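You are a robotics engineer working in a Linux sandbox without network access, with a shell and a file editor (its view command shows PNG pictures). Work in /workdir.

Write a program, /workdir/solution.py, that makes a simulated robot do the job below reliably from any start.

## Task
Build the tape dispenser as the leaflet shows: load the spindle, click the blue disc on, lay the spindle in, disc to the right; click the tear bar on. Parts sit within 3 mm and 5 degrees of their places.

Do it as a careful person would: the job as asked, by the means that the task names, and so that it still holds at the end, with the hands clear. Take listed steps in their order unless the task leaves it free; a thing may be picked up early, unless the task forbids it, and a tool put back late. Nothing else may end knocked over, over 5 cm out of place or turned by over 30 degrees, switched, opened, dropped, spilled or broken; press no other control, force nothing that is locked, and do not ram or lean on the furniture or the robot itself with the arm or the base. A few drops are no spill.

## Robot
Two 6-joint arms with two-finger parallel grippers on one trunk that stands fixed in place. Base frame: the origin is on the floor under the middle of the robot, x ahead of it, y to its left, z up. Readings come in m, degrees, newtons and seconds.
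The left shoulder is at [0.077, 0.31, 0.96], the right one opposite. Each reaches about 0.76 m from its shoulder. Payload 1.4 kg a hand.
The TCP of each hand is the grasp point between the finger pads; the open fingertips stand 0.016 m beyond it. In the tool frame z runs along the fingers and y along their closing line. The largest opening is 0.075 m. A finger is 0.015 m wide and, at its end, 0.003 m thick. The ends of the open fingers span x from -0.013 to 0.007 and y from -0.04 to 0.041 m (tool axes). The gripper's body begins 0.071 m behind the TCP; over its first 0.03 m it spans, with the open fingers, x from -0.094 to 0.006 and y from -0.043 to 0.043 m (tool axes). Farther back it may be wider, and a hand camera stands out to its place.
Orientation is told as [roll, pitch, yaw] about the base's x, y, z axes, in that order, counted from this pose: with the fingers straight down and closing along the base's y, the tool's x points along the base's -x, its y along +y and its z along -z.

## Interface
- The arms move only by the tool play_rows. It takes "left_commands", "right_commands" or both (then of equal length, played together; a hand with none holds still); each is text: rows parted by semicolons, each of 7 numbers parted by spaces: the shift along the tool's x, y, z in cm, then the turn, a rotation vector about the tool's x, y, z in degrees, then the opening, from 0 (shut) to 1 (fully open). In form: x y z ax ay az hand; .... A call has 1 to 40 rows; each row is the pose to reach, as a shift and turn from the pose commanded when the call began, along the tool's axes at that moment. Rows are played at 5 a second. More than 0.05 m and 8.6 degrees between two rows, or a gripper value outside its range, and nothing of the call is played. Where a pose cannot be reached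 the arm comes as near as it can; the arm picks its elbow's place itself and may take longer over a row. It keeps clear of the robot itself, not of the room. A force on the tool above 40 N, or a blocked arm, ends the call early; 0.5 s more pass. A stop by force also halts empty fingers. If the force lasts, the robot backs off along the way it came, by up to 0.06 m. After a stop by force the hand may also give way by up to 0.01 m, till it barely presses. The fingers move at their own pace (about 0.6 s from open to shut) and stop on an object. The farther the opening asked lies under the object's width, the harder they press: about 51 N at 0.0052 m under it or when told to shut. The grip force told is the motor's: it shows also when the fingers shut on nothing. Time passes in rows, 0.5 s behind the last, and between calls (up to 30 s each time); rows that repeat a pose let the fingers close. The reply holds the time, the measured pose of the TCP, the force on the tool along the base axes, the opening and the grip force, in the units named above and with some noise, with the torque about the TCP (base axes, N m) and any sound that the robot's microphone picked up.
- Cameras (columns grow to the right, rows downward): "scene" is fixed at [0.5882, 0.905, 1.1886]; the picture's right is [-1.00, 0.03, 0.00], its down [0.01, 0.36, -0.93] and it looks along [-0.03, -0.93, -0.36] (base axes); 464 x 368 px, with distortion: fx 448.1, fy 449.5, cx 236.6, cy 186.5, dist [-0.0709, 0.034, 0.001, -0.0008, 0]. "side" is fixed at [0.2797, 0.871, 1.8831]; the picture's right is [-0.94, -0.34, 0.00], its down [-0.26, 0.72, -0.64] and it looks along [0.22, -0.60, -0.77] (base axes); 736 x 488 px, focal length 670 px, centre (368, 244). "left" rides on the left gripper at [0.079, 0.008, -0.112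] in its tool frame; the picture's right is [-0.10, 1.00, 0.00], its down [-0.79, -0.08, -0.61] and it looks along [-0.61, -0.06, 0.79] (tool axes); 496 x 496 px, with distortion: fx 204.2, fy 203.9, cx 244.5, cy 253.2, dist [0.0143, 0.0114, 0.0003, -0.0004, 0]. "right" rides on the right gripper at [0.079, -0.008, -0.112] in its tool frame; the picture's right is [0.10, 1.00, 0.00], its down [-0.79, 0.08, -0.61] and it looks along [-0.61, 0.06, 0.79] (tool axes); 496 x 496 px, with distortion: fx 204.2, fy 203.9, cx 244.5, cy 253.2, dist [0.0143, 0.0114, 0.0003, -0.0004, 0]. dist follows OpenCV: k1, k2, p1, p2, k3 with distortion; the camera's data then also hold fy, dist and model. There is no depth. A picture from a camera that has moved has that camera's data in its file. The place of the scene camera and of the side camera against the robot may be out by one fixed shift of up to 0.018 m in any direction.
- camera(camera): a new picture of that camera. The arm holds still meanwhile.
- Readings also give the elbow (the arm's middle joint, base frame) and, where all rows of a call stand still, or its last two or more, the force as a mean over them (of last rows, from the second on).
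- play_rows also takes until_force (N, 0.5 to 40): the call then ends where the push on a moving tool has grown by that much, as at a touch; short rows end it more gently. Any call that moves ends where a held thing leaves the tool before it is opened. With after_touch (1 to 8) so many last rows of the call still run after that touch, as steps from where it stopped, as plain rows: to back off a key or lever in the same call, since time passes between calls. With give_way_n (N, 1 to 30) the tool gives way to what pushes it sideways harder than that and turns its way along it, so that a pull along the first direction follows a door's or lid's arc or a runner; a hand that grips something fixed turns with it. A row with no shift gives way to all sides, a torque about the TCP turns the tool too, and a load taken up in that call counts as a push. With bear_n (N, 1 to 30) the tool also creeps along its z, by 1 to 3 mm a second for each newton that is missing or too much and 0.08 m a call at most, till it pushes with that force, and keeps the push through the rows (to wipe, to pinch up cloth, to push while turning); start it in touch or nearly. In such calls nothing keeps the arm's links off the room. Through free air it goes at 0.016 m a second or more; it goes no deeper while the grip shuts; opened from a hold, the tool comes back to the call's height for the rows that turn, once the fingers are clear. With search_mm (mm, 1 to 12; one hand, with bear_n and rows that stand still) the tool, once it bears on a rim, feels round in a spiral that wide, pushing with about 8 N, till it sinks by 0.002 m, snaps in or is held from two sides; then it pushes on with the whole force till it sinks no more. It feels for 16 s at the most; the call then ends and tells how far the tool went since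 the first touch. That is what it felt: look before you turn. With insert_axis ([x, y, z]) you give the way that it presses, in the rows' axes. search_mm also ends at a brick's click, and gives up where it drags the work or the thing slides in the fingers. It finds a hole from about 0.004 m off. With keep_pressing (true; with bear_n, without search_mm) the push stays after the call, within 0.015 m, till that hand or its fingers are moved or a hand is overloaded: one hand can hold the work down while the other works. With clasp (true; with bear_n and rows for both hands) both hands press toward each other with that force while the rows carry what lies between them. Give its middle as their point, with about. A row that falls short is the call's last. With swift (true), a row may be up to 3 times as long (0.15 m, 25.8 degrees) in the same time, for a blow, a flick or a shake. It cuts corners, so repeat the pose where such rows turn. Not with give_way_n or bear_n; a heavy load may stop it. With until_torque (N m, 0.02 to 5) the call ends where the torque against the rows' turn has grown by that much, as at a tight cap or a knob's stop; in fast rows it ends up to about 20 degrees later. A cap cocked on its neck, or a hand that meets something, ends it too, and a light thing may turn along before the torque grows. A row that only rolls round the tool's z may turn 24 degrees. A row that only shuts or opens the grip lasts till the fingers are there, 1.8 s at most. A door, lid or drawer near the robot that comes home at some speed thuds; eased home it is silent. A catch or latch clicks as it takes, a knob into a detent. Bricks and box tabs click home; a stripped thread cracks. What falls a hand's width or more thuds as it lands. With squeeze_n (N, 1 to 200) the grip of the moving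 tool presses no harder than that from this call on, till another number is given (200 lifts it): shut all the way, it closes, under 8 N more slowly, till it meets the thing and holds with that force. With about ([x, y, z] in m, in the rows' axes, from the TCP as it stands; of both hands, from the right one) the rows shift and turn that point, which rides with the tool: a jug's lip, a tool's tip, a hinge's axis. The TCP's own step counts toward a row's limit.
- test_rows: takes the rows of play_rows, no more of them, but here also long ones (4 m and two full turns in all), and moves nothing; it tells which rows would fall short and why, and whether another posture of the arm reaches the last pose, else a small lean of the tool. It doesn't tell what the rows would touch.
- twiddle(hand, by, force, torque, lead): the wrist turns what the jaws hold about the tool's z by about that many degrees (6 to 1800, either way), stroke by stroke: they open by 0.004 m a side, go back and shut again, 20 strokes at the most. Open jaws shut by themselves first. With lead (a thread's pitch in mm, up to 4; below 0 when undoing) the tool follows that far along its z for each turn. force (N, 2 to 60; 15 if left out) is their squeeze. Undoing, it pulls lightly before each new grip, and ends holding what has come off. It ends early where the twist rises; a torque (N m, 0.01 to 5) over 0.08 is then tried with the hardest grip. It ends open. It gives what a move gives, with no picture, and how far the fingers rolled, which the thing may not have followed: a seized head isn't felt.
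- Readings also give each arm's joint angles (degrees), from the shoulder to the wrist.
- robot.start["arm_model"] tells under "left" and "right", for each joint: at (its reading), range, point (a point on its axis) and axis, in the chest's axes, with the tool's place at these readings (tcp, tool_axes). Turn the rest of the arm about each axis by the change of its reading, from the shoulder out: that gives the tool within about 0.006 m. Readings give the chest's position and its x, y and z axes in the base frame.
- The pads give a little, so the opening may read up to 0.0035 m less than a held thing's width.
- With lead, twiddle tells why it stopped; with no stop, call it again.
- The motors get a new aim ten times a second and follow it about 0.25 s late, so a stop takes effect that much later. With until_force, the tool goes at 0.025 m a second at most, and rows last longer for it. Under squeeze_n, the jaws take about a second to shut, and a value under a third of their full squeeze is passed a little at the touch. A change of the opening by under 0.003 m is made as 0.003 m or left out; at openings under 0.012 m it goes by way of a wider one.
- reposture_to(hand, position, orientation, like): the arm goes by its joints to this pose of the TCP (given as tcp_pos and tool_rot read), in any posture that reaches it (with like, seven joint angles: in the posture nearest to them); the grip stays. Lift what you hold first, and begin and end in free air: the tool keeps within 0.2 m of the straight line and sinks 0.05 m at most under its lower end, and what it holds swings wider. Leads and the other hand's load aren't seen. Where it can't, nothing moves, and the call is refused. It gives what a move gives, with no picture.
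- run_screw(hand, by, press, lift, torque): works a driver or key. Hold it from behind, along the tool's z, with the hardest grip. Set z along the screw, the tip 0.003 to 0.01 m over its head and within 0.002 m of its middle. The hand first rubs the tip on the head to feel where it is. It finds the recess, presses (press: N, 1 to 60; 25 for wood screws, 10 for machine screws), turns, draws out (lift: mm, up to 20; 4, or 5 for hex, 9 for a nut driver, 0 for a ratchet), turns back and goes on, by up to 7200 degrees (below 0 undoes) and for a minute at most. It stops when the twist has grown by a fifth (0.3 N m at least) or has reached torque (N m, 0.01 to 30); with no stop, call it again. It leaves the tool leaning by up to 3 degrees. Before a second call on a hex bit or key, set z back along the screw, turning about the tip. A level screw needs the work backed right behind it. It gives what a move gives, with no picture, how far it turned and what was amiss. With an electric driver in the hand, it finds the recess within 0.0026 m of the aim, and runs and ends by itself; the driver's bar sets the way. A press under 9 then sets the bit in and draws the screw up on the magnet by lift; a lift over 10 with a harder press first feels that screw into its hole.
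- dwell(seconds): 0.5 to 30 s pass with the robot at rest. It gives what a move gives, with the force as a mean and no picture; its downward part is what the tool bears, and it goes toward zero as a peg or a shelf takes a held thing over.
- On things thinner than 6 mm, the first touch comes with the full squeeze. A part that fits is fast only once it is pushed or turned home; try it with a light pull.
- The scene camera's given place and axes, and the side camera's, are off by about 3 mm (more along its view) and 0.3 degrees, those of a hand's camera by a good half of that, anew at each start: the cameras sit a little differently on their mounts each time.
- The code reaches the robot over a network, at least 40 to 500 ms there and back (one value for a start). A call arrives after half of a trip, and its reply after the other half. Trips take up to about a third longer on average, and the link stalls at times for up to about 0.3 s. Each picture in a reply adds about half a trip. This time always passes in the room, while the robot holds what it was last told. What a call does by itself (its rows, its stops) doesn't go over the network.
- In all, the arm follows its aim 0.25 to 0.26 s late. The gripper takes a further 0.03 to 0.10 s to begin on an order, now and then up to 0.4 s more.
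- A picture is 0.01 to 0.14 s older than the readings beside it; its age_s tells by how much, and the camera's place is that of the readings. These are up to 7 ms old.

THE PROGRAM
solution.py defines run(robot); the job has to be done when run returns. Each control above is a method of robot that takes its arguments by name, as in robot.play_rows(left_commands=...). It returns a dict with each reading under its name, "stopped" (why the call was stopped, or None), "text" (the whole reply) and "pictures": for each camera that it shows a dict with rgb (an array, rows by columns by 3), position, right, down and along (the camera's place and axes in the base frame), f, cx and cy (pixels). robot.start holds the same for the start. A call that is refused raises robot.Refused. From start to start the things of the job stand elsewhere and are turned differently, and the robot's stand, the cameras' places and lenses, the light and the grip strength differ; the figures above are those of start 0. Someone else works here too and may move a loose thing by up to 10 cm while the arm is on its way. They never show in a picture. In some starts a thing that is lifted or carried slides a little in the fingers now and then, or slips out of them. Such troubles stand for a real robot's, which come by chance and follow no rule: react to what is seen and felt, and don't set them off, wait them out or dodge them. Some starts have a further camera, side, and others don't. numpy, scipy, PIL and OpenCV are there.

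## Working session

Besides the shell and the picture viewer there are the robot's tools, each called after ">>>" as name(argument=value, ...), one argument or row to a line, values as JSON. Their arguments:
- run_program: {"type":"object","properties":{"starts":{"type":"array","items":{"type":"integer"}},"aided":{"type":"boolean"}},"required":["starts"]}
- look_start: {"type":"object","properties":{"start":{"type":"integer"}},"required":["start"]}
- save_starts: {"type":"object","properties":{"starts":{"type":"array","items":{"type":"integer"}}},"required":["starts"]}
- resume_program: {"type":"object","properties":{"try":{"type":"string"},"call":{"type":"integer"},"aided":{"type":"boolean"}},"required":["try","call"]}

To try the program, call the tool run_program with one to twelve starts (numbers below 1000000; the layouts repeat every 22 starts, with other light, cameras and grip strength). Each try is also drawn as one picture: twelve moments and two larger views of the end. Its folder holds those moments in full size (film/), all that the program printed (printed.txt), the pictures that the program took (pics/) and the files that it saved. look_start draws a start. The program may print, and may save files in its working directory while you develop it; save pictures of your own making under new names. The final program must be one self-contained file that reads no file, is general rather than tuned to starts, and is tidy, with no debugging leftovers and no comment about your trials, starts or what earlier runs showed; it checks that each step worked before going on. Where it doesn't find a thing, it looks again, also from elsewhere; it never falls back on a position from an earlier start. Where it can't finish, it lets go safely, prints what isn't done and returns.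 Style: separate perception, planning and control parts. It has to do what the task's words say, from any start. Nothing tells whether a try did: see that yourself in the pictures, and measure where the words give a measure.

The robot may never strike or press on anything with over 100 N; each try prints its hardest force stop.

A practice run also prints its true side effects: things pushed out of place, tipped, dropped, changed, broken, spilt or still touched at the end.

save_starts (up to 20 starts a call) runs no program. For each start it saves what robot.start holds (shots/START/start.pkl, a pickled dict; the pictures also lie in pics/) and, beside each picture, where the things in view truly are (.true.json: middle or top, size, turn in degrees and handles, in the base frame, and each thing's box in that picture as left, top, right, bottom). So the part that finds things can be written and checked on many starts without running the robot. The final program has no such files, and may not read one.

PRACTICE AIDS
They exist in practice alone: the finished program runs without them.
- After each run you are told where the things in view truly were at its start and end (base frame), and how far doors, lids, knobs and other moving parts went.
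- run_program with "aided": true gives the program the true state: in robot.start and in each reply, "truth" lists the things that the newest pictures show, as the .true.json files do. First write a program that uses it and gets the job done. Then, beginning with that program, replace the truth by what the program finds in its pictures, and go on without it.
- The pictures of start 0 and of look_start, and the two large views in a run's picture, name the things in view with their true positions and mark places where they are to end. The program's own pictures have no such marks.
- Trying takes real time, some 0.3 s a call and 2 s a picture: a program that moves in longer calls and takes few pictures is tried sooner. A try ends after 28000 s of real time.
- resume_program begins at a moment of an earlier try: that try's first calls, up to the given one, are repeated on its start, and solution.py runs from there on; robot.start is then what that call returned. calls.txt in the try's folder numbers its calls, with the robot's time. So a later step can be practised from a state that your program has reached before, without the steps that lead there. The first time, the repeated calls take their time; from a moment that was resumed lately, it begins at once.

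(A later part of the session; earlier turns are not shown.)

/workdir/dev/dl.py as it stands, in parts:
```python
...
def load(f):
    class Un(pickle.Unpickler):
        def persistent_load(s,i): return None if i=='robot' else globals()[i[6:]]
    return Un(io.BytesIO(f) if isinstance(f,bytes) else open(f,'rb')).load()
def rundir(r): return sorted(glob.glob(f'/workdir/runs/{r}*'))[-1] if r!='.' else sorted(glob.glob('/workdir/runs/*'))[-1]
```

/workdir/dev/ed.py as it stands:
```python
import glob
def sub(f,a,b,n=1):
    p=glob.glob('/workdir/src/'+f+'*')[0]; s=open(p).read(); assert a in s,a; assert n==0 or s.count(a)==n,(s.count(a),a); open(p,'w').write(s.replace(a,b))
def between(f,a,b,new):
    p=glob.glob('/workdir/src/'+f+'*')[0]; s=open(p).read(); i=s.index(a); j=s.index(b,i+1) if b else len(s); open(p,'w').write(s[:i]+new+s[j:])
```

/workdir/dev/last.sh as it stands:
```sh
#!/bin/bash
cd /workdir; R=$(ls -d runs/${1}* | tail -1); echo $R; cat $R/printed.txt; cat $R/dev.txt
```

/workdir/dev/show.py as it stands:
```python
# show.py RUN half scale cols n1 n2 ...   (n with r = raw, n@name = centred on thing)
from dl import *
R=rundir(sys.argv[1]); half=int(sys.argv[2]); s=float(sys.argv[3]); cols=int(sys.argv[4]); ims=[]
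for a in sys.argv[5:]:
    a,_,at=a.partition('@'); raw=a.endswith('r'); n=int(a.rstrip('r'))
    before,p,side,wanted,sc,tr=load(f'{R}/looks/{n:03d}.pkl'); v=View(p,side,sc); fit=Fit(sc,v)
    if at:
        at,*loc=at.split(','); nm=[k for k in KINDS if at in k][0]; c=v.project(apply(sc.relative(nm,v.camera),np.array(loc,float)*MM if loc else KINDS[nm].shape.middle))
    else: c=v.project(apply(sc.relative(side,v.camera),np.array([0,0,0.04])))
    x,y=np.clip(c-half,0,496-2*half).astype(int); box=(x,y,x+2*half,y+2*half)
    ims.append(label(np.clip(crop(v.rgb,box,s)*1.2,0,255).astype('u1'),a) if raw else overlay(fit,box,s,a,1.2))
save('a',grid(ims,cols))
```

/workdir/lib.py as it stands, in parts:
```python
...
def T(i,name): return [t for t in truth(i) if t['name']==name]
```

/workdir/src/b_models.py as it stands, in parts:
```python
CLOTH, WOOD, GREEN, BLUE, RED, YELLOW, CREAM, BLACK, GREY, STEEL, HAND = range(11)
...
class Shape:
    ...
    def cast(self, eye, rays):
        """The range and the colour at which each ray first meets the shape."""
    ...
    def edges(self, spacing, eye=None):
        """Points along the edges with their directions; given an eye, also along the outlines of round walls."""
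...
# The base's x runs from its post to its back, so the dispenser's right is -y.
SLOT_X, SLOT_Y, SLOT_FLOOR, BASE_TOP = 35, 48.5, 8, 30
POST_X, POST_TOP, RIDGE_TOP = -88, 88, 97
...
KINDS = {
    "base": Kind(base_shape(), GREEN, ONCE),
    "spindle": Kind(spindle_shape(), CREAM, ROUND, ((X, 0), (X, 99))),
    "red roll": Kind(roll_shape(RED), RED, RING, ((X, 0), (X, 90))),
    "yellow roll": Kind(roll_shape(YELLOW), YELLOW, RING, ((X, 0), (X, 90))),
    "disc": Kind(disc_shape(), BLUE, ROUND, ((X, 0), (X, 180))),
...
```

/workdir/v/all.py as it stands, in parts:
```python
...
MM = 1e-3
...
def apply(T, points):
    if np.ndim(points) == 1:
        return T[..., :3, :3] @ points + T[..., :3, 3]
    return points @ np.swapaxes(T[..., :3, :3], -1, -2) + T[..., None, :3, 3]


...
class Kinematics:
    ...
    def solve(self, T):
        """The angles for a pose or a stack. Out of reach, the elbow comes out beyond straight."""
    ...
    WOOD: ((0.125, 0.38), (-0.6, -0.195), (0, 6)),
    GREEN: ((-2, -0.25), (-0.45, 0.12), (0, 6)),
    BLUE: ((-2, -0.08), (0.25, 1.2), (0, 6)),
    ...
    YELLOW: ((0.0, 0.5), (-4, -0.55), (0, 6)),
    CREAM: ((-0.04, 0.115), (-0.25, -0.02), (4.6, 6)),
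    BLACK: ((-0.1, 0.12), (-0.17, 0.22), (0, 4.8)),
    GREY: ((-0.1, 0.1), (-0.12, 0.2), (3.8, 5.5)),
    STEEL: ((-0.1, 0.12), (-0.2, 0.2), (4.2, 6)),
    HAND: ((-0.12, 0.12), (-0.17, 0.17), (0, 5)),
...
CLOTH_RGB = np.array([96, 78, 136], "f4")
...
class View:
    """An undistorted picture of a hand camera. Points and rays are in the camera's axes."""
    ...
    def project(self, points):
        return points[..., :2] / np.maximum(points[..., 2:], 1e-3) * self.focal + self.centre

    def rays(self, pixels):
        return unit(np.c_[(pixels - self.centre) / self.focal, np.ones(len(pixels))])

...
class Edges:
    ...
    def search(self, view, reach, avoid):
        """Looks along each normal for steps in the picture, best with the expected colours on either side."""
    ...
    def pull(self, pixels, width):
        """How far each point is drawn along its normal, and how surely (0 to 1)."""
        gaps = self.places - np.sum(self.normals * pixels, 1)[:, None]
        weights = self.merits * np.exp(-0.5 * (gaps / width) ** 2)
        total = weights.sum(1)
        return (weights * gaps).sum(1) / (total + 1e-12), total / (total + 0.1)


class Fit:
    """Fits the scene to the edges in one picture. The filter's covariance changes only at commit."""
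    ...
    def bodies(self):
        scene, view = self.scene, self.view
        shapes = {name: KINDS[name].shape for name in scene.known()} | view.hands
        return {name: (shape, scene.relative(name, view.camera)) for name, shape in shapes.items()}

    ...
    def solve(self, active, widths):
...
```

```bash
cd /workdir; dev/last.sh | sed 's/  */ /g' | cut -c1-150
```

```text
runs/021_start3
 5 look l 4.0s 
 8 look r 2.2s tear bar 36/0.73 true-est [1. 3.6 1.2] low 758 tilt 0/0
 11 look l 1.1s 
CHECKPOINT 11 survey
 14 look r 1.1s first plate 79/0.87 true-est [1.8 0.6 0.8] low 758 tilt 0/0
 16 look r 1.0s first plate 100/0.82 true-est [1.7 0.9 0.7] low 758 tilt 0/0
 20 look r 1.5s first plate 40/0.82 true-est [3.6 0.3 0.7] low 758 tilt 0/0
 22 look r 1.7s first plate 59/0.82 true-est [ 3.3 -4.1 0.4] low 806 tilt 1/1
CHECKPOINT 22 picked first plate
 24 look r 1.5s base 167/0.86 first plate 59/0.55 true-est [ 3.1 -4.9 0.9] low 806 tilt 1/0
 27 look r 1.4s base 210/0.80 first plate 66/0.36 true-est [ 0.3 -3.7 0.5] low 783 tilt 9/10
 27 seen off [ 5. 0.6 24.9] rot [ -0.4 -10.1 -0. ] F [ 1.7 2.4 -1.1]
 28 go 18.9/0 off [ 3.7 -0.4 17. ] rot [-0. -9.7 -0. ] F [-0.2 0.7 1.6]
 29 look r 1.5s base 229/0.82 first plate 57/0.30 true-est [-2.4 -1.8 0.5] low 776 tilt 8/11
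 29 seen off [ 4.8 -0.3 17.6] rot [ 0. -10.8 -0. ] F [-0.2 0.7 1.6]
 30 go 14.5/0 off [ 4.7 0.1 13.9] rot [ -0.1 -10. 0.1] F [-4.4 -4.8 0. ]
 31 look r 2.0s base 236/0.81 first plate 44/0.33 MISSED {'first plate'} true-est [-3.2 -1.1 0.9] low 773 tilt 8/10
 31 seen off [ 4.7 -0.4 14.4] rot [ -0.1 -10. 0.1] F [-4.4 -4.8 0. ]
 32 go 14.4/0 off [ 2.9 0.7 15.1] rot [ 0.5 -11.4 -0.2] F [ 6.1 5.4 -1.8]
 33 go 12.4/0 off [ 1.8 0.9 14. ] rot [ 0.4 -6.5 -0.1] F [-3.5 -4.4 0.4]
 34 go 9.4/0 off [ 0.4 1.7 10.5] rot [ 0.4 -1.1 -0.1] F [-4.3 -5.2 -0.2]
 35 look r 1.5s base 219/0.80 first plate 48/0.45 true-est [-3.5 -0.5 0.6] low 769 tilt 1/1
 35 seen off [ 1.6 0.3 11.8] rot [ 0.6 -1.2 -0.1] F [-4.3 -5.2 -0.2]
 36 go 6.5/0 off [2.1 0. 7.8] rot [ 0.4 -0.3 -0.2] F [-2.7 -2.9 0.7]
 37 look r 1.6s base 221/0.81 first plate 44/0.47 true-est [-4.2 -1. 0.5] low 765 tilt 2/1
 37 seen off [1.9 0.4 7.9] rot [ 0.5 -0.5 0. ] F [-2.7 -2.9 0.7]
True
 41 look r 1.5s first plate 102/0.51 true-est [-3.8 -1. -0.7] low 762 tilt 0/1
RELEASED off [-0.1 0.5 5. 0.3 0.5 0.3] sd [0.7 0.3 0.8 0.2 0.7 0.4]
CHECKPOINT 41 first plate in
 43 look r 1.2s second plate 87/0.86 true-est [ 3.9 -0.6 -0. ] low 758 tilt 0/0
 45 look r 1.2s second plate 101/0.79 true-est [ 3.7 -0.6 -0. ] low 758 tilt 0/0
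 50 look r 1.3s second plate 43/0.84 true-est [ 3.5 -0.4 0.7] low 758 tilt 0/1
 52 look r 1.4s second plate 61/0.85 true-est [ 3.2 -0.6 -0.1] low 806 tilt 0/0
CHECKPOINT 52 picked second plate
 54 look r 1.3s base 177/0.73 second plate 61/0.56 true-est [-1.3 -0.1 0. ] low 805 tilt 1/0
 56 look r 1.8s base 204/0.72 second plate 61/0.41 true-est [-2.3 0.3 -0. ] low 779 tilt 10/9
 56 seen off [ 3.4 -0.3 22.1] rot [-0. -9.2 0.3] F [ 5.1 3.6 -1. ]
 57 go 16.1/0 off [ 4.9 -0.3 15.4] rot [ 0.1 -9.8 0. ] F [ 0.4 -0.5 0.7]
 58 look r 1.7s base 207/0.74 second plate 61/0.39 true-est [-2. 0. -0.6] low 774 tilt 10/11
 58 seen off [ 5.7 -0.3 16.2] rot [ -0.2 -10.9 -0.1] F [ 0.4 -0.5 0.7]
 59 go 16.2/0 off [ 2. 0.1 18.1] rot [ 0.1 -11.4 0. ] F [ 5. 2.5 -1.8]
 60 go 14.2/0 off [ 1.3 0.2 17. ] rot [ 0.1 -6.4 -0.1] F [-4.5 -3.4 -0.5]
 61 go 11.2/0 off [ 0.6 0. 13.2] rot [ 0.1 -1.2 -0.1] F [-0.1 0.1 0.9]
 62 look r 1.4s base 195/0.68 second plate 53/0.41 true-est [-2.4 -0.3 -0.5] low 771 tilt 1/2
 62 seen off [ 1.5 -0.3 14.5] rot [-0.1 -1.8 -0.3] F [-0.1 0.1 0.9]
 63 go 8.5/0 off [ 2.1 -0.3 10.1] rot [-0.1 -0.4 0. ] F [-4.4 -3.2 -0.4]
 64 go 6.5/0 off [ 2.1 -0.5 7.1] rot [-0.2 -0.3 -0. ] F [-1.9 -1.3 0.8]
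 65 look r 1.4s base 195/0.69 second plate 46/0.45 true-est [-2.4 0.2 -0.5] low 764 tilt 1/1
 65 seen off [ 1.8 -0.1 7.4] rot [ 0. -0.6 0. ] F [-1.9 -1.3 0.8]
True
 69 look r 1.5s second plate 82/0.61 true-est [-1.3 -0.4 -0.8] low 762 tilt 0/0
RELEASED off [-0. -0.3 4.6 0. 0.2 0.1] sd [0.7 0.3 1. 0.2 0.7 0.3]
CHECKPOINT 69 second plate in
 72 look l 1.2s red roll 213/0.69 true-est [-5.4 -6.3 0.3] low 748 tilt 12/12
 74 look l 1.1s red roll 233/0.68 true-est [-4.2 -6.3 0.1] low 748 tilt 12/12
 78 look l 1.3s red roll 222/0.63 true-est [-3.9 -6.3 0.6] low 749 tilt 11/11
 80 look l 1.1s red roll 227/0.65 true-est [-2.9 -6.6 -1. ] low 797 tilt 11/11
CHECKPOINT 80 picked red roll
 82 look l 1.5s spindle 135/0.73 red roll 211/0.70 true-est [-0.6 -6.1 -0.5] low 881 tilt 0/0
 84 look l 1.3s spindle 139/0.74 red roll 203/0.75 true-est [-0.5 -5.7 -0.4] low 861 tilt 0/1
 84 seen off [ 0.7 2.2 65. ] rot [-0. 0.2 0.5] F [-0.5 0. 1.2]
 86 look l 1.4s spindle 141/0.71 red roll 204/0.77 true-est [-0.6 -5.8 -0.4] low 860 tilt 0/0
 86 seen off [-0.2 1.4 64.2] rot [-0.1 0. 0.2] F [ 3.6 -1.5 -0.7]
 88 look l 1.6s spindle 140/0.71 red roll 205/0.76 true-est [-0.8 -5.7 -0.6] low 860 tilt 0/0
 88 seen off [ 0. 1.2 64.4] rot [-0. 0.1 0.2] F [-2.7 2.1 -1.4]
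 89 go 58.4/0 off [ 0.1 -0.3 58.3] rot [-0. 0. -0.] F [0.2 0.4 1.3]
 90 go 52.3/0 off [-0.2 0. 52.1] rot [ 0.1 0.1 -0. ] F [-0.3 0.2 1.2]
 91 go 48.8/0 off [ 0. -0.1 49.1] rot [ 0.1 0.1 -0. ] F [-0.1 -0.2 2.3]
 92 look l 1.4s spindle 145/0.74 red roll 193/0.73 true-est [-0.6 -5.3 -0.2] low 845 tilt 0/0
 92 seen off [-0.2 -0.2 49.1] rot [ 0.2 0.1 -0.1] F [-0.1 -0.2 2.3]
 96 look l 1.9s red roll 129/0.67 true-est [-0.7 -4.7 -0.6] low 798 tilt 0/0
RELEASED off [ 0.2 0.2 2.5 -0.1 -0.3 -0.1] sd [0.3 0.3 0.8 0.7 0.6 1. ]
CHECKPOINT 96 red roll in
 98 look l 1.3s spacer 173/0.66 true-est [-1. -3.8 0.9] low 766 tilt 0/0
100 look l 1.3s spacer 173/0.58 true-est [-1.1 -3.6 0.9] low 766 tilt 0/0
104 look l 1.4s spacer 147/0.49 true-est [-1.3 -3.2 0.8] low 766 tilt 0/0
106 look l 1.4s spacer 148/0.59 true-est [-1.8 -3.6 0.9] low 812 tilt 0/0
CHECKPOINT 106 picked spacer
108 look l 1.5s spindle 51/0.51 spacer 148/0.73 true-est [-1.5 -4.9 -0.3] low 883 tilt 0/0
111 look l 1.5s spindle 56/0.54 spacer 141/0.66 true-est [-1.5 -5.7 0. ] low 860 tilt 0/0
111 seen off [-0.3 0.1 40.1] rot [-0. 0.1 -0.1] F [ 2.5 -0.6 -0.1]
112 go 34.1/0 off [-0.3 0.6 34.6] rot [0.2 0. 0.2] F [3.5 0.4 5.6]
113 look l 1.6s spindle 64/0.61 spacer 130/0.63 true-est [-1.2 -5.1 0.1] low 854 tilt 0/0
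113 seen off [-0.5 0.5 34. ] rot [ 0.3 -0. 0.3] F [3.5 0.4 5.6]
117 look l 1.4s spacer 151/0.70 true-est [-2. -6. -1.8] low 829 tilt 16/8
RELEASED off [-0.6 1.4 28.1 -7.6 -3.7 -0.1] sd [0.2 0.2 0.7 0.9 0.9 1. ]
CHECKPOINT 117 spacer in
119 look l 0.9s yellow roll 170/0.78 true-est [-3.1 -4.2 1.3] low 766 tilt 0/1
121 look l 1.0s yellow roll 177/0.81 true-est [-3.2 -4.1 1.3] low 766 tilt 0/1
126 look l 1.1s yellow roll 163/0.78 true-est [-2.9 -4.2 2.3] low 766 tilt 1/1
128 look l 1.6s yellow roll 185/0.75 true-est [-3.5 -3.9 2. ] low 816 tilt 1/1
CHECKPOINT 128 picked yellow roll
130 look l 1.8s spindle 51/0.34 yellow roll 211/0.70 true-est [-2.2 -6.5 0.8] low 882 tilt 1/1
132 look l 2.0s spindle 53/0.32 yellow roll 186/0.72 MISSED {'spacer', 'spindle'} true-est [-1.4 -6. 0.8] low 861 tilt 0/1
132 seen off [ 0.7 0.9 30.8] rot [-0.2 0.3 0.3] F [-0.1 0.8 1.5]
133 go 24.8/0 off [-0.9 0.2 24. ] rot [ 0.1 -0. 0. ] F [1.7 0.2 0.7]
134 go 18.0/0 off [-0.4 -0. 17.3] rot [0.1 0.1 0. ] F [0.1 0.2 1.4]
135 look l 1.5s spindle 48/0.47 yellow roll 183/0.70 true-est [-2. -6.1 1.1] low 847 tilt 0/0
135 seen off [-0.6 0.1 17.5] rot [ 0. 0. -0.] F [0.1 0.2 1.4]
139 look l 1.7s yellow roll 133/0.68 MISSED {'spacer'} true-est [-0.6 -6.2 -0.6] low 832 tilt 0/0
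RELEASED off [-0.8 0.2 3.2 -0. -0.2 0. ] sd [0.4 0.2 0.8 0.6 0.5 1. ]
CHECKPOINT 139 yellow roll in
141 look l 1.3s disc 103/0.79 MISSED {'second plate'} true-est [ 2.9 -4.3 1. ] low 766 tilt 0/0
143 look l 1.2s disc 109/0.82 MISSED {'second plate'} true-est [ 3.2 -4.5 0.9] low 766 tilt 0/0
148 look l 1.4s disc 117/0.69 MISSED {'second plate'} true-est [ 3. -4.8 0.9] low 766 tilt 0/1
150 look l 1.3s disc 117/0.73 MISSED {'second plate'} true-est [ 3.4 -5.3 0.2] low 810 tilt 0/0
CHECKPOINT 150 picked disc
```

```bash
cd /workdir/dev; export OMP_NUM_THREADS=1 OPENBLAS_NUM_THREADS=1; python show.py 021 75 2.4 4 31r@first 113r@spacer 117r@spacer 141r@second 31@first 113@spacer 117@spacer 141@second
```

```text
(no output)
```

View /workdir/v/a.png

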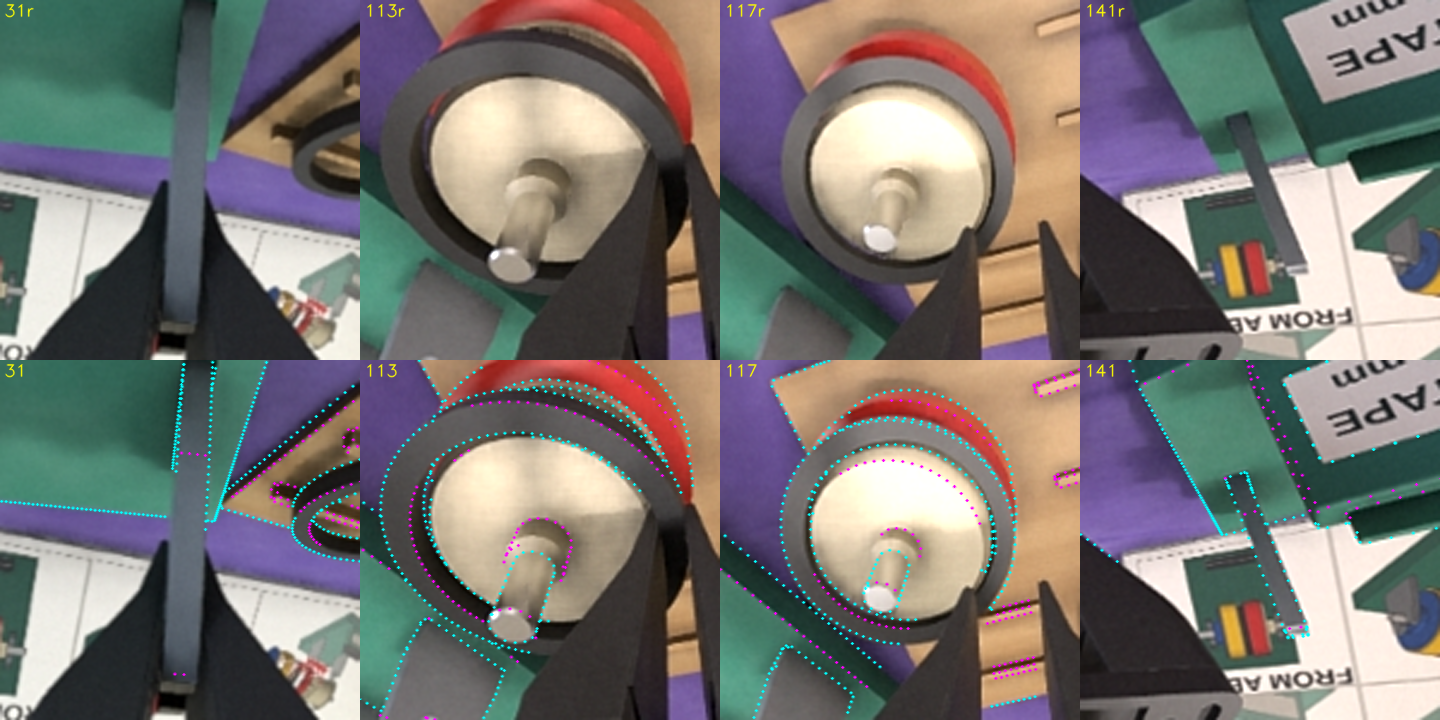

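```bash
cd /workdir/dev; export OMP_NUM_THREADS=1 OPENBLAS_NUM_THREADS=1; cat > t13.py <<'E'
# colour statistics by the fitted models: t13.py RUN... 
from dl import *
import os
NAMES='CLOTH WOOD GREEN BLUE RED YELLOW CREAM BLACK GREY STEEL HAND'.split(); S={c:[] for c in range(11)}
step=int(os.environ.get('STEP',2))
for r in sys.argv[1:]:
  R=rundir(r)
  for f in sorted(os.listdir(R+'/looks'))[::step]:
    before,p,side,wanted,sc,tr=load(f'{R}/looks/{f}'); v=View(p,side,sc); fit=Fit(sc,v); B=fit.bodies()
    rows,cols=np.mgrid[2:496:3,2:496:3]; px=np.c_[cols.ravel(),rows.ravel()]; _,col,own=v.cast(list(B.values()),v.rays(px)); col=np.where(own<0,-1,col).reshape(rows.shape)
    sm=cv2.GaussianBlur(v.rgb,(0,0),0.7); cl=v.colours[...,CLOTH]>0.5
    if cl.sum()>2000: g=CLOTH_RGB/np.median(sm[cl],0); sm=sm*g/g[1]
    lg=np.log(np.maximum(sm,0)+6); F=np.stack([lg[...,0]-lg[...,1],lg[...,2]-lg[...,1],lg[...,1]],-1)
    for c in range(1,10):
        m=cv2.erode((col==c).astype('u1'),np.ones((3,3)))>0; m&=~v.beyond[rows,cols]
        if m.sum()>8: S[c].append(np.c_[F[rows[m],cols[m]],v.colours[rows[m],cols[m],c]][np.random.randint(m.sum(),size=40)])
for c in range(1,10):
    if S[c]: A=np.concatenate(S[c]); print('%-7s'%NAMES[c],'ok %.2f'%A[:,3].mean(),*[np.percentile(A[:,k],[2,10,50,90,98]) for k in range(3)])
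E
python t13.py 021
```

```text
WOOD    ok 0.97 [0.14 0.16 0.19 0.24 0.29] [-0.46 -0.37 -0.3  -0.23 -0.19] [3.63 4.17 4.79 5.03 5.11]
GREEN   ok 1.00 [-0.65 -0.61 -0.54 -0.45 -0.39] [-0.2  -0.17 -0.15 -0.12 -0.03] [3.85 4.02 4.67 4.93 4.98]
BLUE    ok 0.99 [-0.79 -0.56 -0.47 -0.35 -0.18] [0.32 0.44 0.51 0.57 0.69] [3.62 4.05 4.67 4.82 4.91]
RED     ok 0.92 [0.49 0.73 1.07 1.25 1.33] [-0.38 -0.31 -0.11  0.06  0.18] [3.33 3.61 4.01 4.35 4.57]
YELLOW  ok 1.00 [0.14 0.17 0.27 0.32 0.34] [-1.98 -1.73 -1.47 -1.1  -0.88] [4.33 4.41 4.61 5.27 5.36]
CREAM   ok 0.85 [0.03 0.04 0.05 0.09 0.13] [-0.25 -0.21 -0.16 -0.13 -0.11] [4.36 4.59 4.93 5.35 5.46]
BLACK   ok 0.82 [-0.02 -0.01  0.05  0.13  0.17] [-0.22 -0.17 -0.04  0.01  0.11] [3.22 3.33 3.83 4.33 4.43]
GREY    ok 0.83 [-0.17 -0.13 -0.04 -0.01  0.06] [-0.06 -0.02  0.03  0.09  0.11] [3.97 4.22 4.54 4.67 4.74]
STEEL   ok 0.88 [-0.03 -0.01  0.04  0.09  0.17] [-0.26 -0.2  -0.11 -0.    0.01] [4.38 4.51 4.85 5.15 5.54]
```

```bash
cd /workdir/dev; export OMP_NUM_THREADS=1 OPENBLAS_NUM_THREADS=1; python - <<'E'
from ed import *
sub('d_','GREEN: ((-2, -0.25)','GREEN: ((-2, -0.27)')
sub('d_','CREAM: ((-0.04, 0.115), (-0.25, -0.02), (4.6, 6))','CREAM: ((-0.04, 0.125), (-0.26, -0.02), (4.45, 6))')
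sub('d_','BLACK: ((-0.1, 0.12), (-0.17, 0.22), (0, 4.8))','BLACK: ((-0.16, 0.16), (-0.2, 0.22), (0, 4.8))')
sub('d_','GREY: ((-0.1, 0.1), (-0.12, 0.2), (3.8, 5.5))','GREY: ((-0.22, 0.1), (-0.12, 0.22), (3.7, 5.5))')
sub('d_','STEEL: ((-0.1, 0.12), (-0.2, 0.2), (4.2, 6))','STEEL: ((-0.15, 0.13), (-0.23, 0.2), (4.2, 6))')
sub('b_','35, 48.5, 8, 30','35, 48.5, 12, 30')
E
cat > t14.py <<'E'
# residuals of a round model by circle: t14.py kind RUN n1 n2 ...
from dl import *
name=[k for k in KINDS if sys.argv[1] in k][0]; R=rundir(sys.argv[2]); G={}
for n in sys.argv[3:]:
    before,p,side,wanted,sc,tr=load(f'{R}/looks/{int(n):03d}.pkl'); v=View(p,side,sc); fit=Fit(sc,v); B=fit.bodies()
    e=fit.edges(name,B,True).search(v,4,v.hidden); g,s=e.pull(e.pixels,1.5); T=B[name][1]
    for P,px,nr,gg,ss in zip(e.points,e.pixels,e.normals,g,s):
        r=np.hypot(*P[:2]); z=P[2]; isc=any(abs(c[2]-z)<1e-6 and abs(c[3]-r)<1e-6 for c in KINDS[name].shape.circles)
        row=[nr@(v.project(apply(T,P+d*MM))-px) for d in (np.r_[P[:2]/r,0],Z)]
        G.setdefault((round(2*r*1000,1),round(z*1000,1) if isc else -1),[]).append((*row,gg,ss))
for k in sorted(G,key=lambda k:k[1]):
    A=np.array(G[k]); w=A[:,3]; H=A[:,:2].T@(A[:,:2]*w[:,None])/0.3**2/(1+w.sum()/30)+np.eye(2)*0.1; x=np.linalg.solve(H,A[:,:2].T@(A[:,2]*w)/0.3**2/(1+w.sum()/30))
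    print('D %.1f z %.1f n %d sup %.2f  dD %.2f dz %.2f'%(*k,len(A),w.mean(),2*x[0],x[1]),'sd',np.sqrt(np.diag(np.linalg.inv(H)))*[2,1])
E
python t14.py spindle 021 11 72 80 82 84 86 92 96 108 113; python t14.py disc 021 141 143 148 150;python t14.py red 021 72 74 82 86 96; python show.py 021 60 3 4 96r@spindle,0,0,100 82r@spindle,0,0,60 143r@disc 150r@disc
```

```text
D 17.4 z -1.0 n 61 sup 0.83  dD 0.13 dz 0.00 sd [0.1  3.16]
D 12.0 z -1.0 n 118 sup 0.34  dD -0.48 dz -0.00 sd [0.1  3.16]
D 90.0 z 35.5 n 222 sup 0.88  dD -0.75 dz 0.06 sd [0.16 0.21]
D 90.0 z 38.5 n 250 sup 0.89  dD 0.21 dz -0.32 sd [0.11 0.24]
D 73.5 z 38.5 n 197 sup 0.78  dD 0.58 dz 1.05 sd [0.17 0.2 ]
D 69.6 z 99.8 n 283 sup 0.85  dD 0.31 dz -0.22 sd [0.11 0.08]
D 17.4 z 99.8 n 69 sup 0.83  dD -0.06 dz -0.26 sd [0.19 0.18]
D 17.4 z 114.0 n 33 sup 0.67  dD 0.06 dz -1.61 sd [0.12 0.25]
D 12.0 z 114.0 n 51 sup 0.17  dD -0.13 dz -0.33 sd [0.26 0.3 ]
D 12.0 z 139.0 n 90 sup 0.83  dD -0.42 dz 0.03 sd [0.11 0.08]
D 42.0 z -1.0 n 8 sup 0.81  dD -0.38 dz -0.00 sd [0.21 3.16]
D 90.0 z 0.0 n 180 sup 0.85  dD -0.55 dz 0.06 sd [0.21 0.14]
D 90.0 z 4.0 n 344 sup 0.80  dD 0.12 dz -0.16 sd [0.11 0.07]
D 42.0 z 4.0 n 96 sup 0.74  dD 0.20 dz 0.35 sd [0.29 0.16]
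D 42.0 z 14.0 n 137 sup 0.70  dD -0.02 dz -0.40 sd [0.16 0.07]
D 19.0 z 14.0 n 98 sup 0.83  dD -0.13 dz 0.10 sd [0.14 0.07]
D 97.0 z -12.0 n 198 sup 0.85  dD 0.12 dz 0.01 sd [0.2  0.31]
D 76.0 z -12.0 n 137 sup 0.71  dD 0.37 dz -0.52 sd [0.29 0.22]
D 97.0 z 12.0 n 408 sup 0.84  dD 0.30 dz -0.04 sd [0.08 0.08]
D 80.5 z 12.0 n 341 sup 0.82  dD -0.55 dz -0.17 sd [0.09 0.08]
D 76.0 z 12.0 n 140 sup 0.69  dD -0.42 dz -0.25 sd [0.11 0.13]
```

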